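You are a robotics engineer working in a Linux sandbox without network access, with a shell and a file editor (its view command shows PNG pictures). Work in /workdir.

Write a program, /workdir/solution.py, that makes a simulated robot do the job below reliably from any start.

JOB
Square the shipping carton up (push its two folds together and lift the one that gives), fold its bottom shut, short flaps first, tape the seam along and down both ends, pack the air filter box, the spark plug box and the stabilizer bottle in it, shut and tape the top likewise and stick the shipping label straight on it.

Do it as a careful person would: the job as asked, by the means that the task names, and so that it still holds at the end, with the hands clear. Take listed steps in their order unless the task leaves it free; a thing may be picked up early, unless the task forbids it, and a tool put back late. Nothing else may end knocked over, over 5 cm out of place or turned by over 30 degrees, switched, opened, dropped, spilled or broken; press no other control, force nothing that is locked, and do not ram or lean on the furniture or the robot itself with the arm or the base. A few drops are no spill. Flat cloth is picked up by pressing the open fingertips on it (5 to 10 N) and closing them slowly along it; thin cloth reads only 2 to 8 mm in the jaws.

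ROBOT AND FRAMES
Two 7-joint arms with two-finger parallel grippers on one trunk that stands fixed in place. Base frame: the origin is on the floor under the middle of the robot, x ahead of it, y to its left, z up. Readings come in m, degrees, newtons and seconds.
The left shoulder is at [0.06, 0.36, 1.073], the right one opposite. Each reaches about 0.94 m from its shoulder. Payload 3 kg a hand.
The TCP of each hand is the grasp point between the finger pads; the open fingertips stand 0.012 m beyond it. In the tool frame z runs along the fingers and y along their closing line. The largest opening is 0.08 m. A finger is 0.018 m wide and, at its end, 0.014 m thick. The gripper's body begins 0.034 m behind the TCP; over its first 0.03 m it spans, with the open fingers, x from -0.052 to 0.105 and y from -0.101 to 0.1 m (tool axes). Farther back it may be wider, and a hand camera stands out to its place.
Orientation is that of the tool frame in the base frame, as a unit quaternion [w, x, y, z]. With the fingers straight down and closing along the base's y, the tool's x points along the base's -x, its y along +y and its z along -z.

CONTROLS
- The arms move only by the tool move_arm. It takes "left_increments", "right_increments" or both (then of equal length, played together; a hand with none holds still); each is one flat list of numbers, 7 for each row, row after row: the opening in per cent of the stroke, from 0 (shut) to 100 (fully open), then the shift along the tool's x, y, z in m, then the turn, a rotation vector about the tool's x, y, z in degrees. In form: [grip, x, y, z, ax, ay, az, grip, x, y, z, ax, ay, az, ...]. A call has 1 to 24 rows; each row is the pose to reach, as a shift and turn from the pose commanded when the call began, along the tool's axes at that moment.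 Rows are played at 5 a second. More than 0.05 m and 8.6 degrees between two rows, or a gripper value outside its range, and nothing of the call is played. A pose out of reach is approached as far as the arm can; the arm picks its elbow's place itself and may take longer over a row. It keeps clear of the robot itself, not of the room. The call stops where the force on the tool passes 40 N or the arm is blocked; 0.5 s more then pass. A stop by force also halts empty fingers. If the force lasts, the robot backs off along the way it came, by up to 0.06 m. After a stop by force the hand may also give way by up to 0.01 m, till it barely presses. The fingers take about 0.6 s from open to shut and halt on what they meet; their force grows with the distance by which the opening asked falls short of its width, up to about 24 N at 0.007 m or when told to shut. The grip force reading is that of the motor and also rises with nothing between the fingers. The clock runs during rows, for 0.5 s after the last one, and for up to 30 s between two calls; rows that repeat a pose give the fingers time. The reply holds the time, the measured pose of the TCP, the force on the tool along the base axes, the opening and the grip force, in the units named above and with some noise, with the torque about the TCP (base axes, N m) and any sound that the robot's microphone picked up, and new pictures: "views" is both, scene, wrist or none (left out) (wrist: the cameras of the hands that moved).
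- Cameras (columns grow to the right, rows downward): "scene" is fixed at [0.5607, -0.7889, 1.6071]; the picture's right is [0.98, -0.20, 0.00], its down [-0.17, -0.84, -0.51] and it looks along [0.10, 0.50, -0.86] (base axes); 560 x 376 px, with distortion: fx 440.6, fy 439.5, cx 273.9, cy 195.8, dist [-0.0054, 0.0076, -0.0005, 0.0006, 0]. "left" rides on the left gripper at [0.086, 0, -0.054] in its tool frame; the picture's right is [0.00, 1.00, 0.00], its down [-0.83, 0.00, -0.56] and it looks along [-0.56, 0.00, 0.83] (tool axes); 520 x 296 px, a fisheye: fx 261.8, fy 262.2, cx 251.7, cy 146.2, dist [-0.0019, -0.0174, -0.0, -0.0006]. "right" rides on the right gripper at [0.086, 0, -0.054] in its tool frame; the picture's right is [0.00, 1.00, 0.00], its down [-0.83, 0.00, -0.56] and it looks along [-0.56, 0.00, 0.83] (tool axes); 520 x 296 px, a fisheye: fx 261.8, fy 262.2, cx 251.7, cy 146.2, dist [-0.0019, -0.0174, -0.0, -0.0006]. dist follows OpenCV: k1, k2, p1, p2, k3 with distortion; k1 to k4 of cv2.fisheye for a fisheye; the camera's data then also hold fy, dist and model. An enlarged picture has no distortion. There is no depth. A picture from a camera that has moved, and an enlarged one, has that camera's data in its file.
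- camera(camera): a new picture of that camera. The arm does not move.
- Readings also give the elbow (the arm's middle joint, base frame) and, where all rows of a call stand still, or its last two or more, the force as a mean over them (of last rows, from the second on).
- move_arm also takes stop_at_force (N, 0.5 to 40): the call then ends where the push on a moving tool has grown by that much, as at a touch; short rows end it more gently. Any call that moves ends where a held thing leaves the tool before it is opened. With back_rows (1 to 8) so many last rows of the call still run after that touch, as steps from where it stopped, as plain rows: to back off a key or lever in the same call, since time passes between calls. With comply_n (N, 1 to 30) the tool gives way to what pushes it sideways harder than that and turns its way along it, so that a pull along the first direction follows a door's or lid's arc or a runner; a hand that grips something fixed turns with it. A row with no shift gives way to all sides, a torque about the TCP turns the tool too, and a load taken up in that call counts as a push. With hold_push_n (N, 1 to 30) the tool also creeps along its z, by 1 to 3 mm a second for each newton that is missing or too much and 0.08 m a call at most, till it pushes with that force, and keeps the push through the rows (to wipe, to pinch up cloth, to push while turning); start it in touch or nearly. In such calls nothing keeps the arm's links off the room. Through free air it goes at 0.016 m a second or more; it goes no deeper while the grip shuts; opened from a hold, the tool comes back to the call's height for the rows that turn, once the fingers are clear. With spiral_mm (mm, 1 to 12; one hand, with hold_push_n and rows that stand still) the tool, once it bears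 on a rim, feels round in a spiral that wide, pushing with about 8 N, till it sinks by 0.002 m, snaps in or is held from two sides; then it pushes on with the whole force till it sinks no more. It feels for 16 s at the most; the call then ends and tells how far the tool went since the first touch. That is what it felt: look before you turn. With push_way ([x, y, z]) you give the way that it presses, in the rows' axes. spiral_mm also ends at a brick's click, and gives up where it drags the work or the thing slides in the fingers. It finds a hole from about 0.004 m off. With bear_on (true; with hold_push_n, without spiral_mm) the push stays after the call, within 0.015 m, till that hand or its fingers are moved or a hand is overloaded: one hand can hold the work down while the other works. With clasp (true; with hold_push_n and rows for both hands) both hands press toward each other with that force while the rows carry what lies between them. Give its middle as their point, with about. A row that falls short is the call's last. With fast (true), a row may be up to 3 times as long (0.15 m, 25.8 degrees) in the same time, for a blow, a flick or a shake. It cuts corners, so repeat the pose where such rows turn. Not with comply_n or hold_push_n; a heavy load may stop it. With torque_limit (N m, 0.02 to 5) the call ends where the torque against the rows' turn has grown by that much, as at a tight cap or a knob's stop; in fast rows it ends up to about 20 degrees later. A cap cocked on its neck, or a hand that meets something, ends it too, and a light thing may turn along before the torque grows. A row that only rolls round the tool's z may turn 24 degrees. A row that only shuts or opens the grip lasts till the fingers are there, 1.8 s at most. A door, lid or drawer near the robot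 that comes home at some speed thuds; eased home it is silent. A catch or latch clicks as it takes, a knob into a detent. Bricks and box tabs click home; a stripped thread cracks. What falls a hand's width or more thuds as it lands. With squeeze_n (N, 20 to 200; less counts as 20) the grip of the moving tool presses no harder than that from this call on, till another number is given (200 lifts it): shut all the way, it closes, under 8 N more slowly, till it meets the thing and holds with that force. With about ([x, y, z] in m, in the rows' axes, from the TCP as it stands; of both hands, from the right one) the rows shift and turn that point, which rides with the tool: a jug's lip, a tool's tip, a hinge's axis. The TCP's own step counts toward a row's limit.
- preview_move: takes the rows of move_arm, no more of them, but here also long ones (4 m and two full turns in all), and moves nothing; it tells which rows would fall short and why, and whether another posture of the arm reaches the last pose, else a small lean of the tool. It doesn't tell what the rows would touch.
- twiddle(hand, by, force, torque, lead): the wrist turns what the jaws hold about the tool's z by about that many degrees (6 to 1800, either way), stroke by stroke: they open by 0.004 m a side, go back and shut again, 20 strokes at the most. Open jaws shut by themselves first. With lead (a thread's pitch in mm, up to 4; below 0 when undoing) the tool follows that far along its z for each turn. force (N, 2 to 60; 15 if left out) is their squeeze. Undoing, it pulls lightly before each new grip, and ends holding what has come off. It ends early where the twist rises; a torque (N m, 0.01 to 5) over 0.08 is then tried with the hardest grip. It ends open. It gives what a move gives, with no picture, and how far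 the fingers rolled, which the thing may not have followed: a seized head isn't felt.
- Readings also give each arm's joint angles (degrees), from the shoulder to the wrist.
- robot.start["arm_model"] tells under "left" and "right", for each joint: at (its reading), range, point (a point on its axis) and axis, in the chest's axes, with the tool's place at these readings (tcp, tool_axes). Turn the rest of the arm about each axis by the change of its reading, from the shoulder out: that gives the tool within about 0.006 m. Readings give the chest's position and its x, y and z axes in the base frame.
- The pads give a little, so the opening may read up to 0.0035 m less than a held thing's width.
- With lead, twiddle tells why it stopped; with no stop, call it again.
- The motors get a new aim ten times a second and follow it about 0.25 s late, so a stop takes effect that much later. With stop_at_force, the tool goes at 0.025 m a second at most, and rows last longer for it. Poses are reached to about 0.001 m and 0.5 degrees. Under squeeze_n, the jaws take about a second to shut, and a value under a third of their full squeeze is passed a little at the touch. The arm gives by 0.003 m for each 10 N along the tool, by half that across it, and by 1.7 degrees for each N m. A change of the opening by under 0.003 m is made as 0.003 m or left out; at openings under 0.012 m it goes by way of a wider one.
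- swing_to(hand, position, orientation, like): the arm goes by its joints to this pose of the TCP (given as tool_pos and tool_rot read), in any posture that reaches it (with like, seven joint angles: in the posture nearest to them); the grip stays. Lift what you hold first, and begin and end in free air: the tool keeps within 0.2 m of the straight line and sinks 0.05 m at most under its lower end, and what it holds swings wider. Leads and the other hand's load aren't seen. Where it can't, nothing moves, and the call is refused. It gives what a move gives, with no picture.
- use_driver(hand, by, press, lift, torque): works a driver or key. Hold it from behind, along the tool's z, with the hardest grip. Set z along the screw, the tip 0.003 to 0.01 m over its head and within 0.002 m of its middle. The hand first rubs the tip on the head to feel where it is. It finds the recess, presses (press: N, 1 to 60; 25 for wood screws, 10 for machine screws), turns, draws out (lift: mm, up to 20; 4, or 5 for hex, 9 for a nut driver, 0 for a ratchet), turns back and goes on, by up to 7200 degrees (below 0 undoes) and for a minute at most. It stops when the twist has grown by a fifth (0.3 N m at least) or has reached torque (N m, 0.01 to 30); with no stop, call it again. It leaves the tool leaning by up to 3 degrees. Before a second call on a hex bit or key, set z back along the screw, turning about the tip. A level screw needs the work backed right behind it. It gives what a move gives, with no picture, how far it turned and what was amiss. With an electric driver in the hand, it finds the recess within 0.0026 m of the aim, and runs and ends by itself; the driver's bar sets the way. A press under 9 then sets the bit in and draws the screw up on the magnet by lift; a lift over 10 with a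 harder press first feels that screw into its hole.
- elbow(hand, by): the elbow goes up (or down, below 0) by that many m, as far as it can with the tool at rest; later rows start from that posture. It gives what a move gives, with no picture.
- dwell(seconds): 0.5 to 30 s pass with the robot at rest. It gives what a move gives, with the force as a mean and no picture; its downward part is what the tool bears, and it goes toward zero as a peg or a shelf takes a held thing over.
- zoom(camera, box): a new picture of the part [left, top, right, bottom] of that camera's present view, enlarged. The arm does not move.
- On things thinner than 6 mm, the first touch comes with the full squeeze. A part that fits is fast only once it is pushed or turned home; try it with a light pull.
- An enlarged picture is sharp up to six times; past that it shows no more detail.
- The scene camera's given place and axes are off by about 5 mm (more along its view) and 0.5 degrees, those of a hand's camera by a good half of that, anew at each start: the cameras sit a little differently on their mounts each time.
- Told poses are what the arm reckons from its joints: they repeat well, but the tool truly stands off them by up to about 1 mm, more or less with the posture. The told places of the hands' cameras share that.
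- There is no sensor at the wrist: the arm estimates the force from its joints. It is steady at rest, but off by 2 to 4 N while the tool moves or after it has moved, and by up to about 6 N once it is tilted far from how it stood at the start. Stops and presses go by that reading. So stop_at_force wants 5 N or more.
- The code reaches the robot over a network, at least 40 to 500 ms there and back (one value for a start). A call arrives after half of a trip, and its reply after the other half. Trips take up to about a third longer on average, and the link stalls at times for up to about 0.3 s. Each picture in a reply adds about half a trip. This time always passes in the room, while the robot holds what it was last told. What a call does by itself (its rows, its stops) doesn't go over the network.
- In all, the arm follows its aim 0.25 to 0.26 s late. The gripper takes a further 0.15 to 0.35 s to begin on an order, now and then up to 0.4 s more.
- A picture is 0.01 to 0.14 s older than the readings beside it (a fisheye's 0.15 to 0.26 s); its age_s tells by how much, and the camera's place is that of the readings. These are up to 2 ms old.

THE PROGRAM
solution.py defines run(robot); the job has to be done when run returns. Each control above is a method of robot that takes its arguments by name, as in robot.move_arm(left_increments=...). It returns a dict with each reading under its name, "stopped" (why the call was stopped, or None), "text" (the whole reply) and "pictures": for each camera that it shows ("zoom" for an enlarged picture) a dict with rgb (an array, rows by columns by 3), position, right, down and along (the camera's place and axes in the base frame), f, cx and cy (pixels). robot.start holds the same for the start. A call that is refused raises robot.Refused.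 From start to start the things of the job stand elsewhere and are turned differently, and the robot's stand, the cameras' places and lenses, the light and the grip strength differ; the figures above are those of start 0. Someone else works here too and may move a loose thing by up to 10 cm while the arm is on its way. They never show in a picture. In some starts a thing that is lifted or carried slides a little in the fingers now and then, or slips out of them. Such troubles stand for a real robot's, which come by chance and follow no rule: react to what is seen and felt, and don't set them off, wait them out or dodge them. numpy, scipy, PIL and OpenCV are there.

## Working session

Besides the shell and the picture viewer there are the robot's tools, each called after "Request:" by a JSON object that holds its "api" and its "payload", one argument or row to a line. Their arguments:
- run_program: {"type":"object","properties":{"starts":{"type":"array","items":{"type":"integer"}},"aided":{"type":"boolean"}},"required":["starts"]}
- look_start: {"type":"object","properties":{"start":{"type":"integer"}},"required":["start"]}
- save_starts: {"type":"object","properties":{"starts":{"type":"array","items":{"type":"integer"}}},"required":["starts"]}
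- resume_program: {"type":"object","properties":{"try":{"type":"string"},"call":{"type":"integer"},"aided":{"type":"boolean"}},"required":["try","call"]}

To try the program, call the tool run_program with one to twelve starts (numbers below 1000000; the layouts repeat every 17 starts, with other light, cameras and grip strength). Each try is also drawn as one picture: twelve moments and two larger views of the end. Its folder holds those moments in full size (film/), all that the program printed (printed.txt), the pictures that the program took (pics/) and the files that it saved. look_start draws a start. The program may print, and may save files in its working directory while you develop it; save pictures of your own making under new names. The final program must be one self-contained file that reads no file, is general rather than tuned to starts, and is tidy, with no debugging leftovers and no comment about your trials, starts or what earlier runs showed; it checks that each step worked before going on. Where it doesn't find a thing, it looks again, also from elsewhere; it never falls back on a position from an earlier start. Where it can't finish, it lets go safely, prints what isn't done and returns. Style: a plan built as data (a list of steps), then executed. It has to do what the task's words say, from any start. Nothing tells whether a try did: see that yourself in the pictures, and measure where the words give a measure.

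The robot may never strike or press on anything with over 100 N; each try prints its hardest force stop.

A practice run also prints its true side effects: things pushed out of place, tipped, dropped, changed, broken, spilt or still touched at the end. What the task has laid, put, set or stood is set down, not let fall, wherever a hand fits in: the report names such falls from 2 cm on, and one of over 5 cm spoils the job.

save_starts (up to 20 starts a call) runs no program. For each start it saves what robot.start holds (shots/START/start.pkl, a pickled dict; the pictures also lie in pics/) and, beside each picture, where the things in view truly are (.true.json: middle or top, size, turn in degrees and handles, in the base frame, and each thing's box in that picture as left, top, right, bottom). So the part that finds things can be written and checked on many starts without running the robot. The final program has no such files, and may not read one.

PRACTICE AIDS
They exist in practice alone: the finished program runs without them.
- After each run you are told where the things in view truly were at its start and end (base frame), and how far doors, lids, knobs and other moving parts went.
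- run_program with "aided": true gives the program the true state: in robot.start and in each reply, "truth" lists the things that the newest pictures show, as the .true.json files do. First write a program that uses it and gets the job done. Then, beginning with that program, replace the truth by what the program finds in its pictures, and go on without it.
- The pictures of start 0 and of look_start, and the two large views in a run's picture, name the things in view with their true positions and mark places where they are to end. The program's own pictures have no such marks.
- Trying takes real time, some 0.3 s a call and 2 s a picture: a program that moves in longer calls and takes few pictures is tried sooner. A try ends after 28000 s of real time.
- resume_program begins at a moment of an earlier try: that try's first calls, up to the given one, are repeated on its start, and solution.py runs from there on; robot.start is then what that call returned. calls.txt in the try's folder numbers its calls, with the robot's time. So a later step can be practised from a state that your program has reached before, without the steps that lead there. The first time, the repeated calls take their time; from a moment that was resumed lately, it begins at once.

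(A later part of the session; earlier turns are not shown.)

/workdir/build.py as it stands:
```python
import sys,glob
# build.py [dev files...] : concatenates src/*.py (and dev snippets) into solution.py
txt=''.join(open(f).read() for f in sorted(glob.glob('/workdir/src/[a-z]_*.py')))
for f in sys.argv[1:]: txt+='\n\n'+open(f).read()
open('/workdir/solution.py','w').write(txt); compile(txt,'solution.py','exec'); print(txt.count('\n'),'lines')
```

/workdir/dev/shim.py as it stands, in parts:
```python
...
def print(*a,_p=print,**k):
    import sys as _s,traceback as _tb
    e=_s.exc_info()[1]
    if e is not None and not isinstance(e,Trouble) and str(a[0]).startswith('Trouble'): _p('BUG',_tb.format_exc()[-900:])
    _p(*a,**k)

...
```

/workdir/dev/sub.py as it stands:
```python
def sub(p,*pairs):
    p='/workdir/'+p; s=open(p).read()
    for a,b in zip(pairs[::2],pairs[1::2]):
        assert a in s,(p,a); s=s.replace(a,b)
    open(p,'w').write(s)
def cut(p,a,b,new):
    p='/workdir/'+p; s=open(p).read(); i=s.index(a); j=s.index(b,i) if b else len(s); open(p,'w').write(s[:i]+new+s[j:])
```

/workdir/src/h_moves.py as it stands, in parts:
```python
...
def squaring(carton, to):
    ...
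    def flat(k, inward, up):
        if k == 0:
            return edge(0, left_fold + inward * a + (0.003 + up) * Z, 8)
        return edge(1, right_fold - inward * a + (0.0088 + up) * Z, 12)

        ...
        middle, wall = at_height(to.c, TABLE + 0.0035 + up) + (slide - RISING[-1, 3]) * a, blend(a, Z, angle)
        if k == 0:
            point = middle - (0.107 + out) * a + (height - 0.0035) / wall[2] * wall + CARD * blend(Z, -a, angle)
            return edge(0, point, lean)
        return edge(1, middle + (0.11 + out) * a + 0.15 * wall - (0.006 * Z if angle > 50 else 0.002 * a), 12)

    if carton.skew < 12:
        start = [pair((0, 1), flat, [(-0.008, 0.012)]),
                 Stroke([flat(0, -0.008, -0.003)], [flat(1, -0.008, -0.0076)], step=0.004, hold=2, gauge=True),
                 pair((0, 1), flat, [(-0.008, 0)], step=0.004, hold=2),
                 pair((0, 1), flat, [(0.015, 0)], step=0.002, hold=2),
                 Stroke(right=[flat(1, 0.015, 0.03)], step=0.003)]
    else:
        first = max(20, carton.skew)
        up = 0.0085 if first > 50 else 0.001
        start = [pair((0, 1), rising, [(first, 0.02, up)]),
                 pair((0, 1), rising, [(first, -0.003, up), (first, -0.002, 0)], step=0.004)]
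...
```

```bash
cd /workdir && sed -n 1,369p src/k_job.py
```

```text
# ---------------------------------------------------------------- taking hold of things

# The hand's pose in the frame of the thing, with the opening to come with; the width between the jaws;
# and whether the thing can be packed with this grasp.
Grasp = namedtuple("Grasp", "pose width packs", defaults=[False])
# How to move a good: the hand, its grasp, the good at its new place, and the points that all this takes up.
Relay = namedtuple("Relay", "hand grasp place room")
GENTLE, FIRM = 20, 200


def grasps(thing):
    """The ways to take a good from above, the best first."""
    thing = thing.levelled()
    body, top = thing.body(), thing.skin()[:, 2].max()
    flat = [k for k in range(3) if abs(body.R[2, k]) < 0.5]
    if body.round and flat == [0, 1]:
        lines = [(heading(turn), 0.025, top, 0) for turn in range(0, 180, 20)]
    else:
        lines = [(body.R[:, k], 2 * body.half[j], top - 0.012 if body.round else top + 0.002, body.half[k] - 0.018)
                 for k, j in (flat, flat[::-1]) if body.half[j] < 0.035 and not (body.round and j == 2)]
    ways = itertools.product((0, 14, -14), (0, 0.9, -0.9), (PACKING_LEAN, 0, -16, 32, 45), (0.024, 0.012), lines, (1, -1))
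    return [Grasp(relative(thing.pose, Pose(at_height(body.c, z - abs(roll) * 0.0001) + share * slack * line,
                                            rot(line, roll) @ aim(-blend(Z, -sign * line, lean), sign * line),
                                            grip_for(width + spare))),
                  width, lean == PACKING_LEAN and not share and not roll and top < TABLE + 0.085)
            for roll, share, lean, spare, (line, width, z, slack), sign in ways if slack > 0 or not (share or roll)]


def seen_gun_grasp(view, hand_pose):
    """How the hand holds the gun, which may have slid or turned in the jaws, by where a picture shows its roller."""
    def underside(grasp):
        gun = compose(hand_pose, inverse(grasp))
        return block(gun.p + gun.R @ (ROLLER + 0.003 * X), gun.R, 0.0043, 0.002, TAPE / 2)

    candidates = [Pose(GUN_GRASP.p - slide * X, rot(Y, turn) @ GUN_GRASP.R, 0)
                  for slide in np.arange(-0.015, 0.0155, 0.0015) for turn in np.arange(-8, 8.1, 0.5)]
    contrast, best = max((view.stands_out(underside(grasp), orange)[0], i) for i, grasp in enumerate(candidates))
    require(contrast > 0.35, "the tape gun has turned in the jaws")
    return candidates[best]


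def seen_slide(view, hand_pose, name, grasp):
    """How far a picture shows a good to have slid along the tool's x and z, and the grasp that makes."""
    def slid(v):
        return compose(Pose(v[0] * X + v[1] * Z, rot(Y, v[2])), inverse(grasp.pose))

    def held(v):
        return Thing(name, *compose(hand_pose, slid(v))[:2])

    slides = [fit([view], lambda v: held(v).solids(), [along, 0, turn], [0.008, 0.003, 10], 0.004)
              for along in np.arange(-0.06, 0.061, 0.006) for turn in (0, -25, 25)]
    best = max(slides, key=lambda v: held(v).likeness([view]) - 0.004 * abs(v[2]) - min(15 * abs(v[0]), 0.15))
    return np.hypot(*best[:2]), grasp._replace(pose=gripping(inverse(slid(best)), grasp.pose.grip))


def elbow_room(thing, grasp):
    """The points that the hand takes up as it comes down to a grasp."""
    points = placed(hand_shape(grasp.pose.grip), compose(thing.pose, grasp.pose))
    return np.vstack([points, points + 0.04 * Z])


# ---------------------------------------------------------------- the job

class Packer:
    """Carries out the steps of the plan."""

    def __init__(self, robot):
        self.rig = Rig(robot)
        self.bench = Bench(self.rig)
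        self.places, self.held, self.guesses = {}, {}, ()
        self.flat, self.open_carton, self.label, self.fixed = None, None, None, np.inf
        self.gun_home, self.gun_place, self.unbroken, self.passes = None, None, None, 0
        first_packing = next(i for i, step in enumerate(PLAN) if step.action is Packer.pack)
        self.sweeps = {step: None for step in PLAN[:first_packing + 1] if step.strokes}

    def work(self, plan):
        for i, step in enumerate(plan):
            if not self.accomplish(step):
                with contextlib.suppress(Trouble):
                    self.recover()
                print("Not done:", "; ".join(step.goal for step in plan[i:]))
                return
        print("Done.")

    def accomplish(self, step):
        """Whether a step could be done, at the first attempt or a later one."""
        for attempt in range(ATTEMPTS):
            try:
                if attempt:
                    self.recover()
                step.action(self, step)
            except Exception as trouble:
                print(f"Trouble with '{step.goal}': {trouble}")
            else:
                if step.action is not Packer.pack:
                    self.sweeps.pop(step, None)
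                self.guesses = ()
                return True
        return False

    def survey(self, _):
        self.bench.survey()
        arm, self.flat = self.rig.arms["right"], self.bench.carton
        gun = self.gun_home = self.bench.things[GUN]
        while arm.stretch(*compose(gun.pose, Pose(GUN_GRASP.p, GUN_GRASP.R[:, 2]))[:2]) > STRETCH - 0.01:
            gun = gun.moved(*0.01 * unit((arm.shoulder - gun.c)[:2]), 0)
        self.gun_place = gun

    def choose_places(self):
        """Choose where the carton is to stand for each step, unless the feeder is where it was; the gun has to be in its place."""
        self.bring_gun(self.gun_place)
        fixed = self.bench.things[FEEDER].skin()
        if np.abs(fixed - self.fixed).max() < 0.02:
            return
        steps = [step for step in PLAN if step.strokes]
        carton, self.fixed, self.open_carton = self.flat, fixed, None
        for i, step in enumerate(steps):
            if step.strokes is carrying:
                last = next((j for j in range(i + 1, len(steps)) if steps[j].strokes is carrying), len(steps))
                self.places[step] = Station(self.bench, carton, steps[i:last + 1]).best_place()
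            to = self.outcome(step, carton)
            if step in self.sweeps:
                self.sweeps[step] = sweep(step.strokes(carton, to), carton, to)
            if step.action is Packer.pack:
                self.open_carton = to
            carton = to

    def arrange(self, _):
        """Put the goods by, out of the carton's way and within reach, until they are packed."""
        self.choose_places()
        for name in GOODS:
            if not self.later_grasp(self.bench.things[name], HANDS, GOODS, 0.003):
                self.move_good(name)
        for name in self.near(np.vstack(list(self.sweeps.values())), 0.018):
            self.move_good(name)

    def outcome(self, step, carton):
        """How the carton should be after a step."""
        return carton.posed(self.places[step].c, self.places[step].M) if step in self.places else step.after(carton)

    # ---- loose things

    def has_room(self, hand, thing, grasp, boxes, spare=0.0):
        pose, points = compose(thing.pose, grasp.pose), elbow_room(thing, grasp)
        return (self.rig.arms[hand].stretch(pose.p, pose.R[:, 2]) < STRETCH - 0.005 - spare
                and points[:, 2].min() > TABLE + 0.004 and clearance(points, boxes) > 0.005 + spare)

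    def reaches(self, hand, thing, grasp, boxes, spare=0.0):
        pose = compose(thing.pose, grasp.pose)
        return self.rig.best_ease(hand, [shifted(pose, 0.07 * Z), pose], boxes) > 9 + 500 * spare

    def later_grasp(self, thing, hands, absent=(), spare=0.0):
        """A grasp for when the carton stands open: the right hand's to pack a good, or the left's to hand it over."""
        if thing.is_propped() or thing.is_under(self.open_carton):
            return None
        boxes = self.bench.solids(thing.name, *absent) + self.open_carton.bulk()
        return next((grasp for hand in hands[::-1] for grasp in grasps(thing) if (grasp.packs or hand == "left")
                     and all(test(hand, thing, grasp, boxes, spare) for test in (self.has_room, self.reaches))), None)

    def free_places(self, thing, others):
        """The places on the table that have room for a good, the handiest first."""
        thing, front, shoulder = thing.levelled(), self.bench.front, self.rig.arms["right"].shoulder
        places = [thing.moved(x - thing.c[0], y - thing.c[1], turn)
                  for x in np.arange(front + 0.03, 0.89, 0.025) for y in np.arange(-0.5, 0.23, 0.025)
                  for turn in ((0, 45, -45, 90, -90) if thing.name != BOTTLE else (0, 90, -90))]
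        places.sort(key=lambda place: np.linalg.norm(place.c - thing.c) + angle_between(place.M, thing.M) / 900
                    + 4 * max(np.linalg.norm((place.c - shoulder)[:2]) - 0.76, 0))
        return (place for place in places if place.rim()[:, 0].min() > front + 0.01
                and clearance(place.rim(), others) > 0.03 and not place.is_under(self.bench.carton))

    def relay(self, name, hands, keep_clear, *absent):
        """How to move a good to a free place from which one of the hands can take it later, if there is any."""
        thing, others = self.bench.things[name], self.bench.solids(name, *absent)
        boxes = others + self.bench.carton.bulk()
        ways = [(hand, grasp) for grasp in grasps(thing) for hand in HANDS if self.has_room(hand, thing, grasp, boxes)]
        ways.sort(key=lambda way: not self.has_room(way[0], thing, way[1], boxes, 0.007))
        reached = functools.cache(lambda i: self.reaches(ways[i][0], thing, ways[i][1], boxes))
        for place in self.free_places(thing, others) if any(map(reached, range(len(ways)))) else ():
            if clearance(keep_clear, place.solids()) > 0.025 and (later := self.later_grasp(place, hands, absent, 0.008)):
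                for i, (hand, grasp) in enumerate(ways):
                    if self.has_room(hand, place, grasp, boxes) and reached(i) and self.reaches(hand, place, grasp, boxes):
                        return Relay(hand, grasp, place, np.vstack([place.rim(), elbow_room(thing, grasp),
                                                                    elbow_room(place, grasp), elbow_room(place, later)]))
        return None

    def move_good(self, name, hands=HANDS, wanted=(), staying=()):
        """Move a good out of the way and off the wanted points; where others hem it in, move those first."""
        keep_clear, staying = np.vstack([*self.sweeps.values(), *wanted]), (name, *staying)
        loose = [good for good in GOODS if good not in staying]
        choices = [(hands, ()), (hands, loose)] if wanted or len(hands) == 1 else [(HANDS[1:], ()), (hands, ()), (hands, loose)]
        for remedy in self.bench.seek, self.drag, self.drag, None:
            if relay := next(filter(None, (self.relay(name, hands, keep_clear, *absent) for hands, absent in choices)), None):
                break
            require(remedy, f"the {name} cannot be moved")
            remedy(name)
        for good in self.near(relay.room, 0.005, *staying):
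            self.move_good(good, HANDS, (*wanted, relay.room), staying)
        self.take(relay.hand, name, relay.grasp)
        self.put(relay.hand, shifted(compose(relay.place.pose, relay.grasp.pose), 0.0005 * Z))
        self.bench.review([self.bench.view(relay.hand)])

    def free_way(self, name, paths, hands=HANDS[::-1]):
        """The first of some paths that a hand can follow clear of all but one thing, with that hand; or None."""
        boxes = self.bench.obstacles(name)
        for path in paths:
            able = [hand for hand in hands if all(self.rig.arms[hand].stretch(pose.p, pose.R[:, 2]) < STRETCH for pose in path)]
            if able and clearance([placed(hand_shape(pose.grip), pose) for pose in densify(path, 0.02)], boxes) > 0.007:
                for hand in able:
                    if self.rig.best_ease(hand, path, boxes) > 6:
                        return hand, path
        return None

    def can_slide(self, thing, to):
        """Whether a thing can slide to a place on the table without coming nearer to others than it has to."""
        boxes, points = self.bench.obstacles(thing.name), (thing.rim() - thing.c) @ thing.M
        return to.c[0] > self.bench.front + 0.03 and (
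            clearance([placed(points, pose) for pose in densify([thing.pose, to.pose], 0.02)], boxes)
            > min(clearance(thing.rim(), boxes), 0.008) - 0.003)

    def shove(self, way, thing, to):
        """Move a thing to about a place by a path of the fingertips, and look where it ends."""
        require(way, f"there is no room to get at the {thing.name}")
        hand, path = way
        self.bench.go(hand, path[0], path)
        self.bench.doubted.add(thing.name)
        self.rig.move(**{hand: path[1]}, step=0.005, hold=2)
        self.rig.move(**{hand: path[2:]}, step=0.008)
        self.bench.things[thing.name] = to
        self.bench.review()

    def drag(self, name, toward=SHARED):
        """Draw a thing that cannot be grasped where it lies to a freer place."""
        thing, boxes = self.bench.things[name], self.bench.obstacles(name)
        places = [thing.moved(*length * heading(turn)[:2], 0) for length in (0.05, 0.1, 0.15) for turn in range(0, 360, 30)]
        places.sort(key=lambda to: 0.3 * np.linalg.norm((to.c - toward)[:2]) - min(clearance(to.rim(), boxes), 0.09))
        axis = thing.body().R[:, 2]
        cameras = (axis, -axis) if thing.body().round and abs(axis[2]) < 0.5 else [heading(turn) for turn in range(0, 360, 30)]
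        way = self.free_way(name, (drawing(thing, to.c - thing.c, lean, camera) for to in places if self.can_slide(thing, to)
                                   for lean in (0, 14, -14) for camera in cameras))
        self.shove(way, thing, way and thing.moved(*(way[1][2].p - way[1][1].p)[:2], 0))

    def near(self, points, margin, *without):
        """The goods that lie near some points."""
        things = self.bench.things
        return (name for name in GOODS
                if name in things and name not in without and clearance(points, things[name].solids()) < margin)

    def make_room(self, points, margin):
        for name in self.near(points, margin):
            self.move_good(name, HANDS, [points])

    def take(self, hand, name, grasp, lift=0.06, squeeze=GENTLE, then=()):
        rig, bench = self.rig, self.bench
        planned = compose(bench.things[name].pose, grasp.pose)
        bench.go(hand, shifted(planned, 0.07 * Z), [planned, *then])
        bench.doubted.add(name)
        require(bench.confirm(name, [bench.view(hand)]), f"the {name} is not where it was")
        pose = compose(bench.things[name].pose, grasp.pose)
        rig.move(**{hand: [shifted(pose, 0.06 * Z), shifted(pose, 0.025 * Z)]}, hold=0)
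        require(not rig.move(**{hand: pose}, step=0.005, stop_at_force=9), f"the hand met something at the {name}")
        rig.set_grip(hand, 0, squeeze_n=squeeze)
        require(abs(rig.gap(hand) + 0.0015 - grasp.width) < 0.005, f"the {name} is not between the jaws")
        bench.doubted.remove(name)
        self.hold(hand, bench.things.pop(name), grasp)
        rig.move(**{hand: shifted(rig.told[hand], lift * Z)}, step=0.012)

    def hold(self, hand, thing, grasp):
        """Note what a hand holds, and how."""
        self.held[hand] = thing.levelled() if thing.name in GOODS else thing, grasp
        self.rig.load[hand] = placed(placed(thing.skin(), inverse(thing.pose)), inverse(grasp.pose))

    def check_hold(self, hand):
        """See that a good is still held as it was taken."""
        thing, grasp = self.held[hand]
        if thing.name in GOODS:
            slide, grasp = seen_slide(self.bench.view(hand), self.rig.pose(hand), thing.name, grasp)
            if slide > 0.01:
                self.hold(hand, thing, grasp)
                raise Trouble(f"the {thing.name} has slid in the jaws")

    def put_by(self, hand):
        """Put what a hand holds back where it was, or as near as there is room for the way it is held."""
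        (thing, grasp), boxes = self.held[hand], self.bench.obstacles()
        places = self.free_places(thing, boxes) if thing.name in GOODS else ()
        place = next((place for place in places if self.has_room(hand, place, grasp, boxes)
                      and self.reaches(hand, place, grasp, boxes)), thing)
        self.put(hand, shifted(compose(place.pose, grasp.pose), 0.001 * Z))

    def put(self, hand, pose, above=0.08, rise=0.07, among_others=False):
        """Set down what a hand holds, with the hand at a pose and opening to that pose's grip."""
        rig, shut = self.rig, gripping(pose, 0)
        if above:
            self.bench.go(hand, shifted(shut, above * Z), [shut])
            self.check_hold(hand)
            rig.move(**{hand: shifted(shut, (0.04 if among_others else 0.018) * Z)}, hold=0)
        rig.move(**{hand: shut}, step=0.005, stop_at_force=6)
        require(not among_others or rig.told[hand].p[2] < pose.p[2] + 0.02, "something is in the way")
        rig.set_grip(hand, pose.grip)
        self.drop_from_mind(hand)
        rig.move(**{hand: shifted(rig.told[hand], rise * Z)}, hold=2)

    def drop_from_mind(self, hand):
        """Note that a hand no longer holds its thing, which is thought to be where it was let go."""
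        thing, grasp = self.held.pop(hand)
        self.rig.load[hand] = NOTHING
        there = compose(self.rig.told[hand], inverse(grasp.pose))
        turn = bearing((there.R @ thing.M.T)[:, 0])
        self.bench.things[thing.name] = thing.moved(*(there.p - thing.c)[:2], turn)
        self.bench.doubted.add(thing.name)

    def pack(self, step):
        bench, name = self.bench, step.subject
        if name not in bench.packed:
            self.get_ready(step)
            self.open_carton = bench.carton
            if not self.later_grasp(bench.things[name], ["right"]):
                self.move_good(name, ["right"])
            grasp = self.later_grasp(bench.things[name], ["right"], (), 0.007) or self.later_grasp(bench.things[name], ["right"])
            require(grasp, f"the {name} cannot be taken up")
            taken_at = compose(bench.things[name].pose, grasp.pose).p[2]
            self.take("right", name, grasp)
            pose = lowering(bench.carton, self.slot(name), taken_at)
            self.put("right", gripping(pose, grip_for(grasp.width + 0.014)), 0.18, 0.18, among_others=True)
            bench.review([bench.view("right")])
        require(name in bench.packed, f"the {name} is not in the carton")

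    def slot(self, name):
        """Where to let a good go; the bottle needs the floor and goes where it is farthest from the boxes."""
        carton, slot = self.bench.carton, SLOTS[name]
        boxes = [solid for good in self.bench.packed.values() for solid in good.solids()]
        alongs = np.arange(-0.019, 0.0195, 0.002) if name == BOTTLE else [slot.along]
        return slot._replace(along=max(alongs, key=lambda along: clearance(
            at_height(carton.c + along * carton.a, FLOOR + 0.01), boxes) - 0.1 * abs(along - slot.along)))

    # ---- the carton

    def play(self, strokes):
        rig, lift = self.rig, dict.fromkeys(HANDS, 0.0)
        for stroke in strokes:
            paths = {hand: [shifted(pose, lift[hand] * Z) for pose in path] for hand, path in zip(HANDS, stroke) if path}
            options = dict(squeeze_n=FIRM, **({"stop_at_force": stroke.limit} if stroke.limit else {}))
            require(not rig.move(**paths, step=stroke.step, turn=stroke.turn, hold=stroke.hold, **options), "the flaps jam")
            for hand in paths if stroke.gauge else ():
                lift[hand] = np.clip(placed(fingers(60), rig.pose(hand))[:, 2].min() - TABLE, -0.002, 0.002)

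    def perform(self, strokes):
        """Take the hands to where some strokes begin, and play them."""
        paths = {hand: path_of(hand, strokes) for hand in HANDS if path_of(hand, strokes)}
        if len(paths) == 2:
            self.bench.go_both(paths)
        else:
            (hand, path), = paths.items()
            self.bench.go(hand, path[0], path)
        self.play(strokes[1:])

    def get_ready(self, step):
        """See to it that what a step builds on still holds, and that the carton stands where the step is done."""
        self.choose_places()
        earlier = PLAN[:PLAN.index(step)][::-1]
        if step.needs:
            self.handle(next(other for other in earlier if other.strokes is step.needs))
        if step.strokes is not carrying and (self.bench.carton.skew < 12 or step.strokes is not squaring):
            placing = next(other for other in earlier if other.strokes is carrying)
            if not placing.done(self.bench.carton, self.outcome(placing, self.bench.carton), 2):
                self.handle(placing)

    def can_carry(self, to):
```

```bash
cd /workdir && python3 - <<'E'
exec(open('dev/sub.py').read())
import re
for p in ('src/h_moves.py','src/k_job.py'):
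    s=open(p).read(); print(p, s.count('-0.042')); open(p,'w').write(s.replace('-0.042','-0.054'))
sub('src/h_moves.py','[flat(1, -0.008, -0.0076)], step=0.004, hold=2, gauge=True)','[flat(1, -0.008, -0.0076)], step=0.0015, hold=2, gauge=True)')
E
python3 build.py && diff bak/solution_101.py solution.py; cp solution.py bak/solution_105.py; cp -r src bak/src_105
```

```text
src/h_moves.py 1
src/k_job.py 3
2412 lines
1187c1187
<                  Stroke([flat(0, -0.008, -0.003)], [flat(1, -0.008, -0.0076)], step=0.004, hold=2, gauge=True),
---
>                  Stroke([flat(0, -0.008, -0.003)], [flat(1, -0.008, -0.0076)], step=0.0015, hold=2, gauge=True),
1391c1391
<     lane = [(-0.14, 0.03, -10), (-0.14, -0.042, -10), (-0.114, 0.005, -10), (0.1, 0.005, -15), (0.13, 0.005, -45),
---
>     lane = [(-0.14, 0.03, -10), (-0.14, -0.054, -10), (-0.114, 0.005, -10), (0.1, 0.005, -15), (0.13, 0.005, -45),
2169c2169
<         rig.move(right=[gun(-0.14, 0.03, -10), gun(-0.14, -0.042, -10)], turn=4)
---
>         rig.move(right=[gun(-0.14, 0.03, -10), gun(-0.14, -0.054, -10)], turn=4)
2171,2172c2171,2172
<         wall = -0.127 + self.feel(gun(-0.131, -0.042, -10), -carton.a, 7, by_ear=True)[0]
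<         rig.move(right=[gun(wall, -0.042, -10), gun(wall, -0.022, -10)], step=0.004)
---
>         wall = -0.127 + self.feel(gun(-0.131, -0.054, -10), -carton.a, 7, by_ear=True)[0]
>         rig.move(right=[gun(wall, -0.054, -10), gun(wall, -0.022, -10)], step=0.004)
```

Request:
{"api": "run_program", "payload": {
  "starts": [68,69,70,71,72,74]
}}

```text
start 68: the program ran to its end; ended at 322 s after 146 calls; force stops 0; side effects: none; picture: runs/105_start68/film.png
truly, at the start (base frame, m): shipping carton middle [0.63, -0.319, 0.742], turned -74.0 degrees; air filter box middle [0.607, -0.07, 0.756], turned -45.0 degrees; shipping carton inside top [0.587, -0.332, 0.818], turned -74.0 degrees; spark plug box middle [0.814, -0.211, 0.753], turned -126.0 degrees; stabilizer bottle middle [0.684, 0.096, 0.779], turned -14.0 degrees; shipping label middle [0.725, -0.084, 0.815], turned -94.0 degrees; shipping carton back bottom flap middle [0.586, -0.488, 0.751], turned to 0.0 degrees (shut 90.0, open 0.0); shipping carton front bottom flap middle [0.544, -0.344, 0.742], turned to 0.0 degrees (shut 90.0, open 0.0); shipping carton left bottom flap middle [0.538, -0.309, 0.748], turned to 0.0 degrees (shut 90.0, open 0.0); shipping carton right bottom flap middle [0.6, -0.521, 0.744], turned to -0.0 degrees (shut 90.0, open 0.0); shipping carton back wall middle [0.671, -0.463, 0.751], turned to 178.0 degrees (shut 90.0, open 0.0); shipping carton left wall middle [0.62, -0.286, 0.748], turned to 2.0 degrees (shut 90.0, open 0.0); label feeder middle [0.751, -0.086, 0.777], turned -94.0 degrees; shipping carton right wall middle [0.681, -0.497, 0.744], turned to 2.0 degrees (shut 90.0, open 0.0); shipping carton back top flap middle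 [0.757, -0.439, 0.751], turned to 0.0 degrees (shut 90.0, open 0.0); shipping carton left top flap middle [0.702, -0.262, 0.748], turned to 0.0 degrees (shut 90.0, open 0.0)
truly, at the end (base frame, m): shipping carton middle [0.585, -0.261, 0.742], turned -84.0 degrees; air filter box middle [0.586, 0.175, 0.756], turned -91.0 degrees; shipping carton inside top [0.541, -0.265, 0.818], turned -84.0 degrees; spark plug box middle [0.611, 0.049, 0.753], turned -35.0 degrees; stabilizer bottle middle [0.684, 0.096, 0.779], turned -14.0 degrees; shipping label middle [0.725, -0.084, 0.815], turned -94.0 degrees; shipping carton left bottom flap middle [0.497, -0.234, 0.748], turned to 0.0 degrees (shut 90.0, open 0.0); shipping carton right bottom flap middle [0.519, -0.453, 0.744], turned to -0.0 degrees (shut 90.0, open 0.0); shipping carton back bottom flap middle [0.512, -0.419, 0.751], turned to 0.0 degrees (shut 90.0, open 0.0); shipping carton left wall middle [0.582, -0.226, 0.748], turned to 2.0 degrees (shut 90.0, open 0.0); shipping carton front bottom flap middle [0.497, -0.269, 0.742], turned to 0.0 degrees (shut 90.0, open 0.0); shipping carton right wall middle [0.603, -0.445, 0.744], turned to 2.0 degrees (shut 90.0, open 0.0); shipping carton back wall middle [0.6, -0.41, 0.751], turned to 178.0 degrees (shut 90.0, open 0.0); shipping carton left top flap middle [0.666, -0.217, 0.748], turned to 0.0 degrees (shut 90.0, open 0.0); shipping carton front top flap middle [0.674, -0.252, 0.742], turned to 0.1 degrees (shut 90.0, open 0.0); shipping carton right top flap middle [0.688, -0.437, 0.744], turned to -0.0 degrees (shut 90.0, open 0.0)
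truly, parts that move: shipping carton back bottom flap turns from 90 (shut) to 0 (open) degrees: 0 at the start, 0 to 0 on the way, 0 at the end; shipping carton front bottom flap turns from 90 (shut) to 0 (open) degrees: 0 at the start, 0 to 0 on the way, 0 at the end; shipping carton left bottom flap turns from 90 (shut) to 0 (open) degrees: 0 at the start, 0 to 0 on the way, 0 at the end; shipping carton right bottom flap turns from 90 (shut) to 0 (open) degrees: -0 at the start, -0 to -0 on the way, -0 at the end; shipping carton back wall turns from 90 (shut) to 0 (open) degrees: 178 at the start, 178 to 178 on the way, 178 at the end; shipping carton left wall turns from 90 (shut) to 0 (open) degrees: 2 at the start, 2 to 2 on the way, 2 at the end; shipping carton right wall turns from 90 (shut) to 0 (open) degrees: 2 at the start, 2 to 2 on the way, 2 at the end; shipping carton back top flap turns from 90 (shut) to 0 (open) degrees: 0 at the start, 0 to 0 on the way, 0 at the end
Trouble with 'clear a place to work': the spark plug box has slid in the jaws
Trouble with 'lay the flat carton straight': could not lay the flat carton straight
Trouble with 'lay the flat carton straight': could not lay the flat carton straight
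Trouble with 'lay the flat carton straight': could not lay the flat carton straight
Trouble with 'lay the flat carton straight': could not lay the flat carton straight
Trouble with 'lay the flat carton straight': could not lay the flat carton straight
Trouble with 'lay the flat carton straight': could not lay the flat carton straight
Not done: lay the flat carton straight; square the carton up; stand it bottom up; fold the short bottom flaps in; turn the carton to fold the long bottom flaps; fold the long bottom flaps over them; tape the bottom seam; tip it on one end; stand it on its bottom; spread the short top flaps; turn the carton for packing; spread the long top flaps; pack the air filter box; pack the spark plug box; pack the stabilizer bottle; raise the long top flaps; turn the carton to fold the short top flaps; fold the short top flaps in; turn the carton to fold the long top flaps; fold the long top flaps over them; tape the top seam; lay the label on the top; press the label down; put the tape gun back; take the hands away

start 69: the program ran to its end; ended at 1392 s after 536 calls; force stops 0; side effects: none; picture: runs/105_start69/film.png
truly, at the start (base frame, m): shipping carton middle [0.69, -0.224, 0.742], turned -74.0 degrees; air filter box middle [0.647, 0.08, 0.756], turned 89.0 degrees; shipping carton inside top [0.647, -0.236, 0.818], turned -74.0 degrees; spark plug box middle [0.762, 0.009, 0.753], turned 80.0 degrees; stabilizer bottle middle [0.728, 0.122, 0.779], turned 100.0 degrees; shipping label middle [0.866, 0.068, 0.815], turned -92.0 degrees; shipping carton front bottom flap middle [0.604, -0.248, 0.742], turned to 0.0 degrees (shut 90.0, open 0.0); shipping carton left bottom flap middle [0.598, -0.213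, 0.748], turned to 0.0 degrees (shut 90.0, open 0.0); shipping carton back bottom flap middle [0.644, -0.392, 0.751], turned to 0.0 degrees (shut 90.0, open 0.0); shipping carton left wall middle [0.68, -0.19, 0.748], turned to 2.0 degrees (shut 90.0, open 0.0); shipping carton right bottom flap middle [0.657, -0.425, 0.744], turned to -0.0 degrees (shut 90.0, open 0.0); shipping carton back wall middle [0.73, -0.368, 0.751], turned to 178.0 degrees (shut 90.0, open 0.0); shipping carton right wall middle [0.739, -0.402, 0.744], turned to 2.0 degrees (shut 90.0, open 0.0); shipping carton left top flap middle [0.762, -0.167, 0.748], turned to 0.0 degrees (shut 90.0, open 0.0); shipping carton front top flap middle [0.775, -0.2, 0.742], turned to 0.0 degrees (shut 90.0, open 0.0); shipping carton back top flap middle [0.815, -0.344, 0.751], turned to 0.0 degrees (shut 90.0, open 0.0)
truly, at the end (base frame, m): shipping carton middle [0.655, -0.154, 0.792], turned 5.0 degrees; shipping label middle [0.654, -0.196, 0.845], turned -86.0 degrees; pawl block middle [0.69, 0.515, 0.748], turned -90.0 degrees
truly, parts that move: shipping carton front bottom flap turns from 90 (shut) to 0 (open) degrees: 0 at the start, -0.5 to 90.3 on the way, 90 at the end; shipping carton left bottom flap turns from 90 (shut) to 0 (open) degrees: 0 at the start, 0 to 140.7 on the way, 89.7 at the end; shipping carton back bottom flap turns from 90 (shut) to 0 (open) degrees: 0 at the start, 0 to 90.3 on the way, 90 at the end; shipping carton left wall turns from 90 (shut) to 0 (open) degrees: 2 at the start, 2 to 134.9 on the way, 89.4 at the end; shipping carton right bottom flap turns from 90 (shut) to 0 (open) degrees: -0 at the start, -0 to 143.2 on the way, 89.7 at the end;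 shipping carton back wall turns from 90 (shut) to 0 (open) degrees: 178 at the start, 45.1 to 178 on the way, 90.6 at the end; shipping carton right wall turns from 90 (shut) to 0 (open) degrees: 2 at the start, 2 to 134.9 on the way, 89.4 at the end; shipping carton left top flap turns from 90 (shut) to 0 (open) degrees: 0 at the start, -85 to 141 on the way, 90 at the end
Trouble with 'tape the bottom seam': the right arm stopped short (stopped in row 8 (right hand): the held thing left the tool; the commanded pose is now the measured one)
Trouble with 'pack the air filter box': the air filter box is not between the jaws
Done.

start 70: the program ran to its end; ended at 1179 s after 476 calls; force stops 0; side effects: none; picture: runs/105_start70/film.png
truly, at the start (base frame, m): air filter box middle [0.671, 0.218, 0.756], turned -23.0 degrees; shipping carton inside top [0.696, -0.223, 0.818], turned -87.0 degrees; spark plug box middle [0.742, -0.015, 0.753], turned -103.0 degrees; stabilizer bottle middle [0.62, -0.055, 0.779], turned -74.0 degrees; shipping label middle [0.84, 0.063, 0.815], turned -73.0 degrees; shipping carton back bottom flap middle [0.659, -0.375, 0.751], turned to 0.0 degrees (shut 90.0, open 0.0); shipping carton front bottom flap middle [0.652, -0.225, 0.742], turned to 0.0 degrees (shut 90.0, open 0.0); shipping carton left bottom flap middle [0.654, -0.19, 0.748], turned to 0.0 degrees (shut 90.0, open 0.0); shipping carton right bottom flap middle [0.664, -0.41, 0.744], turned to -0.0 degrees (shut 90.0, open 0.0)
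truly, at the end (base frame, m): shipping carton middle [0.652, -0.157, 0.792], turned 5.0 degrees; shipping label middle [0.657, -0.199, 0.845], turned -85.0 degrees
truly, parts that move: shipping carton back bottom flap turns from 90 (shut) to 0 (open) degrees: 0 at the start, 0 to 90.3 on the way, 90 at the end; shipping carton front bottom flap turns from 90 (shut) to 0 (open) degrees: 0 at the start, -0.7 to 90.3 on the way, 90 at the end; shipping carton left bottom flap turns from 90 (shut) to 0 (open) degrees: 0 at the start, 0 to 141.9 on the way, 89.7 at the end; shipping carton right bottom flap turns from 90 (shut) to 0 (open) degrees: -0 at the start, -0 to 142.1 on the way, 89.7 at the end; shipping carton back wall turns from 90 (shut) to 0 (open) degrees: 178 at the start, 45 to 178 on the way, 90.8 at the end; shipping carton right wall turns from 90 (shut) to 0 (open) degrees: 2 at the start, 2 to 135 on the way, 89.2 at the end; shipping carton left wall turns from 90 (shut) to 0 (open) degrees: 2 at the start, 2 to 135 on the way, 89.2 at the end; shipping carton back top flap turns from 90 (shut) to 0 (open) degrees: 0 at the start, -87.2 to 90.3 on the way, 90.2 at the end
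Done.

start 71: the program ran to its end; ended at 1286 s after 470 calls; force stops 1, the hardest at 40 N; side effects: none; picture: runs/105_start71/film.png
truly, at the start (base frame, m): shipping carton middle [0.76, -0.18, 0.742], turned -90.0 degrees; air filter box middle [0.668, 0.095, 0.756], turned -101.0 degrees; shipping carton inside top [0.715, -0.18, 0.818], turned -90.0 degrees; spark plug box middle [0.765, 0.059, 0.753], turned 130.0 degrees; stabilizer bottle middle [0.778, 0.201, 0.779], turned 17.0 degrees; shipping label middle [0.9, 0.075, 0.815], turned -90.0 degrees; shipping carton left bottom flap middle [0.675, -0.145, 0.748], turned to 0.0 degrees (shut 90.0, open 0.0); shipping carton front bottom flap middle [0.671, -0.18, 0.742], turned to 0.0 degrees (shut 90.0, open 0.0); shipping carton back bottom flap middle [0.671, -0.33, 0.751], turned to 0.0 degrees (shut 90.0, open 0.0); shipping carton right bottom flap middle [0.675, -0.365, 0.744], turned to -0.0 degrees (shut 90.0, open 0.0); shipping carton left wall middle [0.76, -0.145, 0.748], turned to 2.0 degrees (shut 90.0, open 0.0); shipping carton back wall middle [0.76, -0.33, 0.751], turned to 178.0 degrees (shut 90.0, open 0.0)
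truly, at the end (base frame, m): shipping carton middle [0.689, -0.175, 0.792], turned 0.0 degrees; shipping label middle [0.688, -0.218, 0.845], turned -90.0 degrees
truly, parts that move: shipping carton left bottom flap turns from 90 (shut) to 0 (open) degrees: 0 at the start, 0 to 142.1 on the way, 89.7 at the end; shipping carton front bottom flap turns from 90 (shut) to 0 (open) degrees: 0 at the start, -1.3 to 90.3 on the way, 90 at the end; shipping carton back bottom flap turns from 90 (shut) to 0 (open) degrees: 0 at the start, -0.3 to 90.3 on the way, 90 at the end; shipping carton right bottom flap turns from 90 (shut) to 0 (open) degrees: -0 at the start, -0 to 142.9 on the way, 89.7 at the end; shipping carton left wall turns from 90 (shut) to 0 (open) degrees: 2 at the start, 2 to 135 on the way, 89.2 at the end; shipping carton back wall turns from 90 (shut) to 0 (open) degrees: 178 at the start, 45 to 178 on the way, 90.8 at the end; shipping carton right wall turns from 90 (shut) to 0 (open) degrees: 2 at the start, 2 to 135 on the way, 89.2 at the end; shipping carton left top flap turns from 90 (shut) to 0 (open) degrees: 0 at the start, -83.7 to 140.2 on the way, 90 at the end
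Trouble with 'lay the label on the top': the left arm stopped short (stopped in row 4 (left hand): the force on the tool passed its limit at 40 N (the readings are from after the stop); the commanded pose is now the measured one)
Done.

start 72: the program ran to its end; ended at 1180 s after 482 calls; force stops 0; side effects: none; picture: runs/105_start72/film.png
truly, at the start (base frame, m): shipping carton middle [0.713, -0.357, 0.742], turned -77.0 degrees; air filter box middle [0.696, -0.135, 0.756], turned 172.0 degrees; shipping carton inside top [0.669, -0.367, 0.818], turned -77.0 degrees; spark plug box middle [0.712, 0.063, 0.753], turned 16.0 degrees; stabilizer bottle middle [0.631, -0.03, 0.779], turned -91.0 degrees; shipping label middle [0.829, -0.072, 0.815], turned -114.0 degrees; shipping carton left bottom flap middle [0.622, -0.341, 0.748], turned to 0.0 degrees (shut 90.0, open 0.0); shipping carton front bottom flap middle [0.626, -0.377, 0.742], turned to 0.0 degrees (shut 90.0, open 0.0)
truly, at the end (base frame, m): shipping carton middle [0.654, -0.172, 0.792], turned 5.0 degrees; shipping label middle [0.658, -0.214, 0.845], turned -85.0 degrees; pawl block middle [0.69, 0.415, 0.748], turned -90.0 degrees
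truly, parts that move: shipping carton left bottom flap turns from 90 (shut) to 0 (open) degrees: 0 at the start, 0 to 142.3 on the way, 89.7 at the end; shipping carton front bottom flap turns from 90 (shut) to 0 (open) degrees: 0 at the start, -0.9 to 90.3 on the way, 90 at the end; shipping carton left wall turns from 90 (shut) to 0 (open) degrees: 2 at the start, 2 to 135 on the way, 89.5 at the end; shipping carton back bottom flap turns from 90 (shut) to 0 (open) degrees: 0 at the start, 0 to 90.3 on the way, 90 at the end; shipping carton left top flap turns from 90 (shut) to 0 (open) degrees: 0 at the start, -83.4 to 141.1 on the way, 90 at the end; shipping carton back wall turns from 90 (shut) to 0 (open) degrees: 178 at the start, 45 to 178 on the way, 90.5 at the end; shipping carton front top flap turns from 90 (shut) to 0 (open) degrees: 0 at the start, -86.9 to 90.3 on the way, 90.3 at the end; shipping carton back top flap turns from 90 (shut) to 0 (open) degrees: 0 at the start, -87.9 to 90.3 on the way, 90.2 at the end
Trouble with 'pack the air filter box': the left arm stopped short (stopped in row 4 (left hand): the held thing left the tool; the commanded pose is now the measured one)
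Done.

start 74: the program ran to its end; ended at 1355 s after 455 calls; force stops 0; side effects: none; picture: runs/105_start74/film.png
truly, at the start (base frame, m): shipping carton middle [0.748, -0.185, 0.742], turned -98.0 degrees; air filter box middle [0.638, 0.186, 0.756], turned 140.0 degrees; shipping carton inside top [0.704, -0.179, 0.818], turned -98.0 degrees; spark plug box middle [0.739, 0.068, 0.753], turned -42.0 degrees; stabilizer bottle middle [0.746, 0.226, 0.779], turned 20.0 degrees; shipping label middle [0.85, 0.075, 0.815], turned -90.0 degrees; shipping carton back bottom flap middle [0.639, -0.322, 0.751], turned to 0.0 degrees (shut 90.0, open 0.0); shipping carton front bottom flap middle [0.66, -0.173, 0.742], turned to 0.0 degrees (shut 90.0, open 0.0); shipping carton left bottom flap middle [0.669, -0.139, 0.748], turned to 0.0 degrees (shut 90.0, open 0.0); shipping carton back wall middle [0.727, -0.334, 0.751], turned to 178.0 degrees (shut 90.0, open 0.0); shipping carton left wall middle [0.753, -0.151, 0.748], turned to 2.0 degrees (shut 90.0, open 0.0); shipping carton back top flap middle [0.815, -0.346, 0.751], turned to 0.0 degrees (shut 90.0, open 0.0); shipping carton front top flap middle [0.836, -0.198, 0.742], turned to 0.0 degrees (shut 90.0, open 0.0); shipping carton left top flap middle [0.837, -0.163, 0.748], turned to 0.0 degrees (shut 90.0, open 0.0); pawl block middle [0.69, 0.565, 0.748], turned -90.0 degrees
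truly, at the end (base frame, m): shipping carton middle [0.653, -0.152, 0.792], turned 5.0 degrees; shipping label middle [0.654, -0.194, 0.845], turned -85.0 degrees
truly, parts that move: shipping carton back bottom flap turns from 90 (shut) to 0 (open) degrees: 0 at the start, 0 to 90.3 on the way, 90 at the end; shipping carton front bottom flap turns from 90 (shut) to 0 (open) degrees: 0 at the start, -0.3 to 90.3 on the way, 90 at the end; shipping carton left bottom flap turns from 90 (shut) to 0 (open) degrees: 0 at the start, 0 to 141.3 on the way, 89.7 at the end; shipping carton back wall turns from 90 (shut) to 0 (open) degrees: 178 at the start, 45 to 178 on the way, 90.9 at the end; shipping carton left wall turns from 90 (shut) to 0 (open) degrees: 2 at the start, 2 to 135 on the way, 89.1 at the end; shipping carton back top flap turns from 90 (shut) to 0 (open) degrees: 0 at the start, -87.8 to 90.3 on the way, 90.2 at the end; shipping carton front top flap turns from 90 (shut) to 0 (open) degrees: 0 at the start, -86.5 to 90.3 on the way, 90.3 at the end; shipping carton left top flap turns from 90 (shut) to 0 (open) degrees: 0 at the start, -83.6 to 141.1 on the way, 90 at the end
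Done.
```

View /workdir/runs/105_start68/film.png

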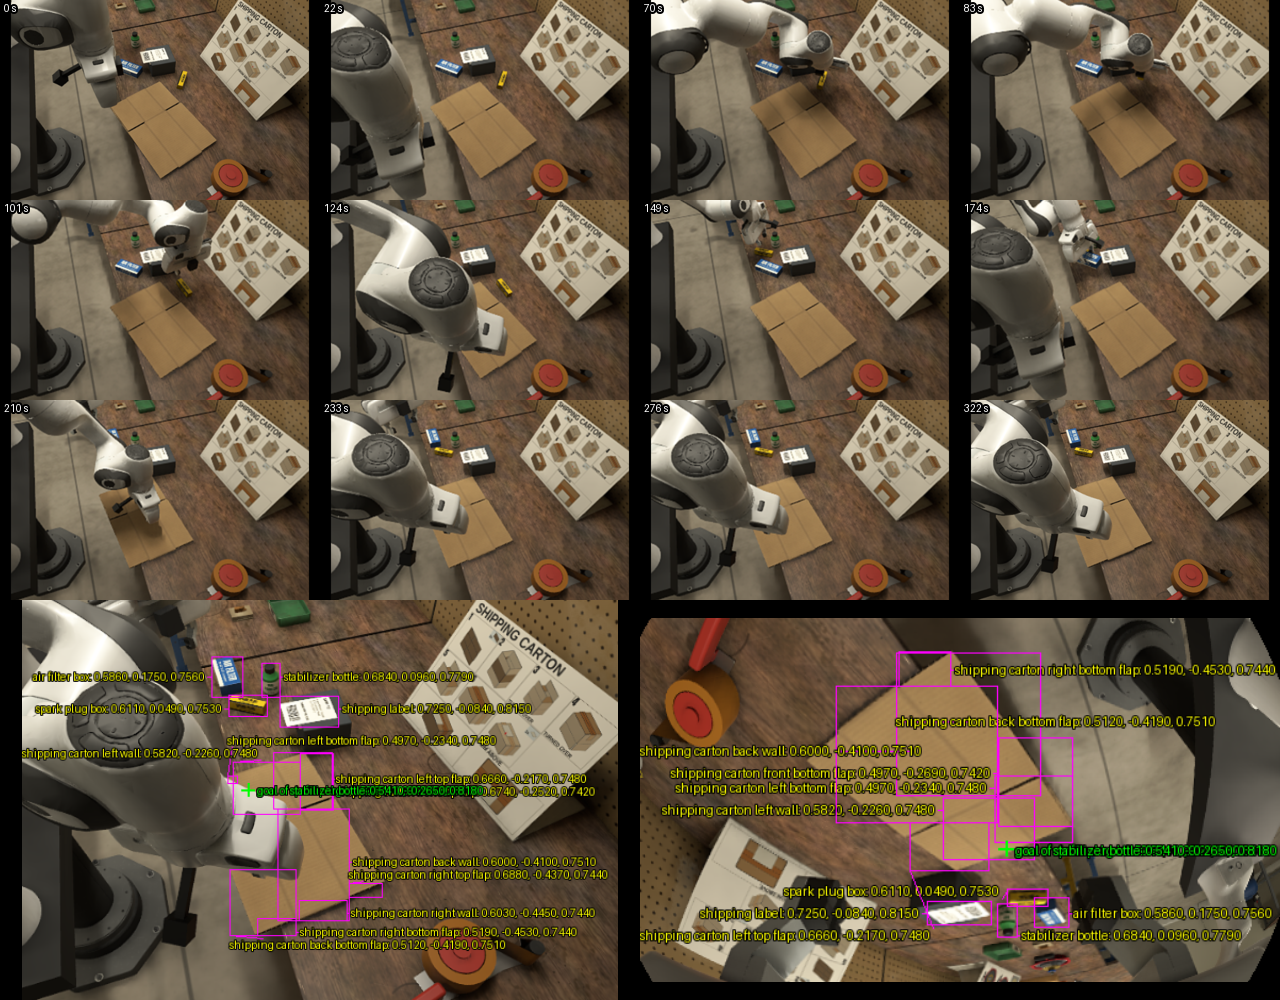

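```bash
cd /workdir && ls runs/105_start68 runs/105_start68/pics | head -80; cut -c1-220 runs/105_start68/calls.txt | sed -n 55,146p
```

```text
runs/105_start68:
calls.txt
film
film.png
pics
printed.txt
solution.py

runs/105_start68/pics:
000_left.json
000_left.png
000_right.json
000_right.png
000_scene.json
000_scene.png
004_right.json
004_right.png
006_right.json
006_right.png
009_right.json
009_right.png
011_right.json
011_right.png
015_left.json
015_left.png
018_left.json
018_left.png
021_left.json
021_left.png
024_right.json
024_right.png
033_right.json
033_right.png
037_right.json
037_right.png
045_right.json
045_right.png
048_right.json
048_right.png
052_left.json
052_left.png
053_right.json
053_right.png
057_right.json
057_right.png
066_right.json
066_right.png
072_right.json
072_right.png
079_left.json
079_left.png
088_left.json
088_left.png
093_left.json
093_left.png
102_left.json
102_left.png
103_right.json
103_right.png
106_left.json
106_left.png
107_right.json
107_right.png
116_left.json
116_left.png
117_right.json
117_right.png
120_left.json
120_left.png
121_right.json
121_right.png
129_left.json
129_left.png
130_right.json
130_right.png
134_left.json
134_left.png
135_right.json
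135_right.png
144_left.json
55 149.2 s camera
56 156.3 s move_arm
57 157.3 s move_arm
58 161.6 s move_arm
59 165.6 s move_arm
60 165.7 s camera
61 167.2 s move_arm
62 169.0 s move_arm
63 172.6 s move_arm
64 174.4 s move_arm
65 179.9 s move_arm
66 185.3 s move_arm
67 185.4 s camera
68 187.4 s move_arm
69 189.0 s move_arm
70 191.0 s move_arm
71 192.8 s move_arm
72 192.9 s camera
73 197.3 s move_arm
74 199.1 s move_arm
75 202.7 s move_arm
76 204.1 s move_arm
77 209.6 s move_arm
78 213.0 s move_arm
79 213.1 s camera
80 213.3 s camera
81 215.3 s move_arm
82 217.0 s move_arm
83 217.1 s camera
84 217.4 s camera
85 221.4 s move_arm
86 223.2 s move_arm
87 226.8 s move_arm
88 228.2 s move_arm
89 229.8 s move_arm
90 233.2 s move_arm
91 233.3 s camera
92 233.5 s camera
93 235.6 s move_arm
94 237.2 s move_arm
95 237.3 s camera
96 237.6 s camera
97 241.6 s move_arm
98 243.4 s move_arm
99 247.0 s move_arm
100 248.4 s move_arm
101 250.0 s move_arm
102 253.4 s move_arm
103 253.5 s camera
104 253.8 s camera
105 255.8 s move_arm
106 257.5 s move_arm
107 259.8 s swing_to
108 259.9 s camera
109 260.2 s camera
110 264.2 s move_arm
111 266.0 s move_arm
112 269.6 s move_arm
113 271.0 s move_arm
114 272.6 s move_arm
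115 276.0 s move_arm
116 276.1 s camera
117 276.4 s camera
118 278.4 s move_arm
119 280.1 s move_arm
120 280.2 s camera
121 280.4 s camera
122 284.5 s move_arm
123 285.6 s move_arm
124 287.4 s move_arm
125 291.0 s move_arm
126 292.4 s move_arm
127 294.0 s move_arm
128 297.4 s move_arm
129 297.5 s camera
130 297.8 s camera
131 299.8 s move_arm
132 301.4 s move_arm
133 301.5 s camera
134 301.8 s camera
135 305.8 s move_arm
136 307.6 s move_arm
137 311.2 s move_arm
138 312.6 s move_arm
139 314.2 s move_arm
140 317.6 s move_arm
141 317.7 s camera
142 318.0 s camera
143 320.0 s move_arm
144 321.6 s move_arm
145 321.7 s camera
146 322.0 s camera
```

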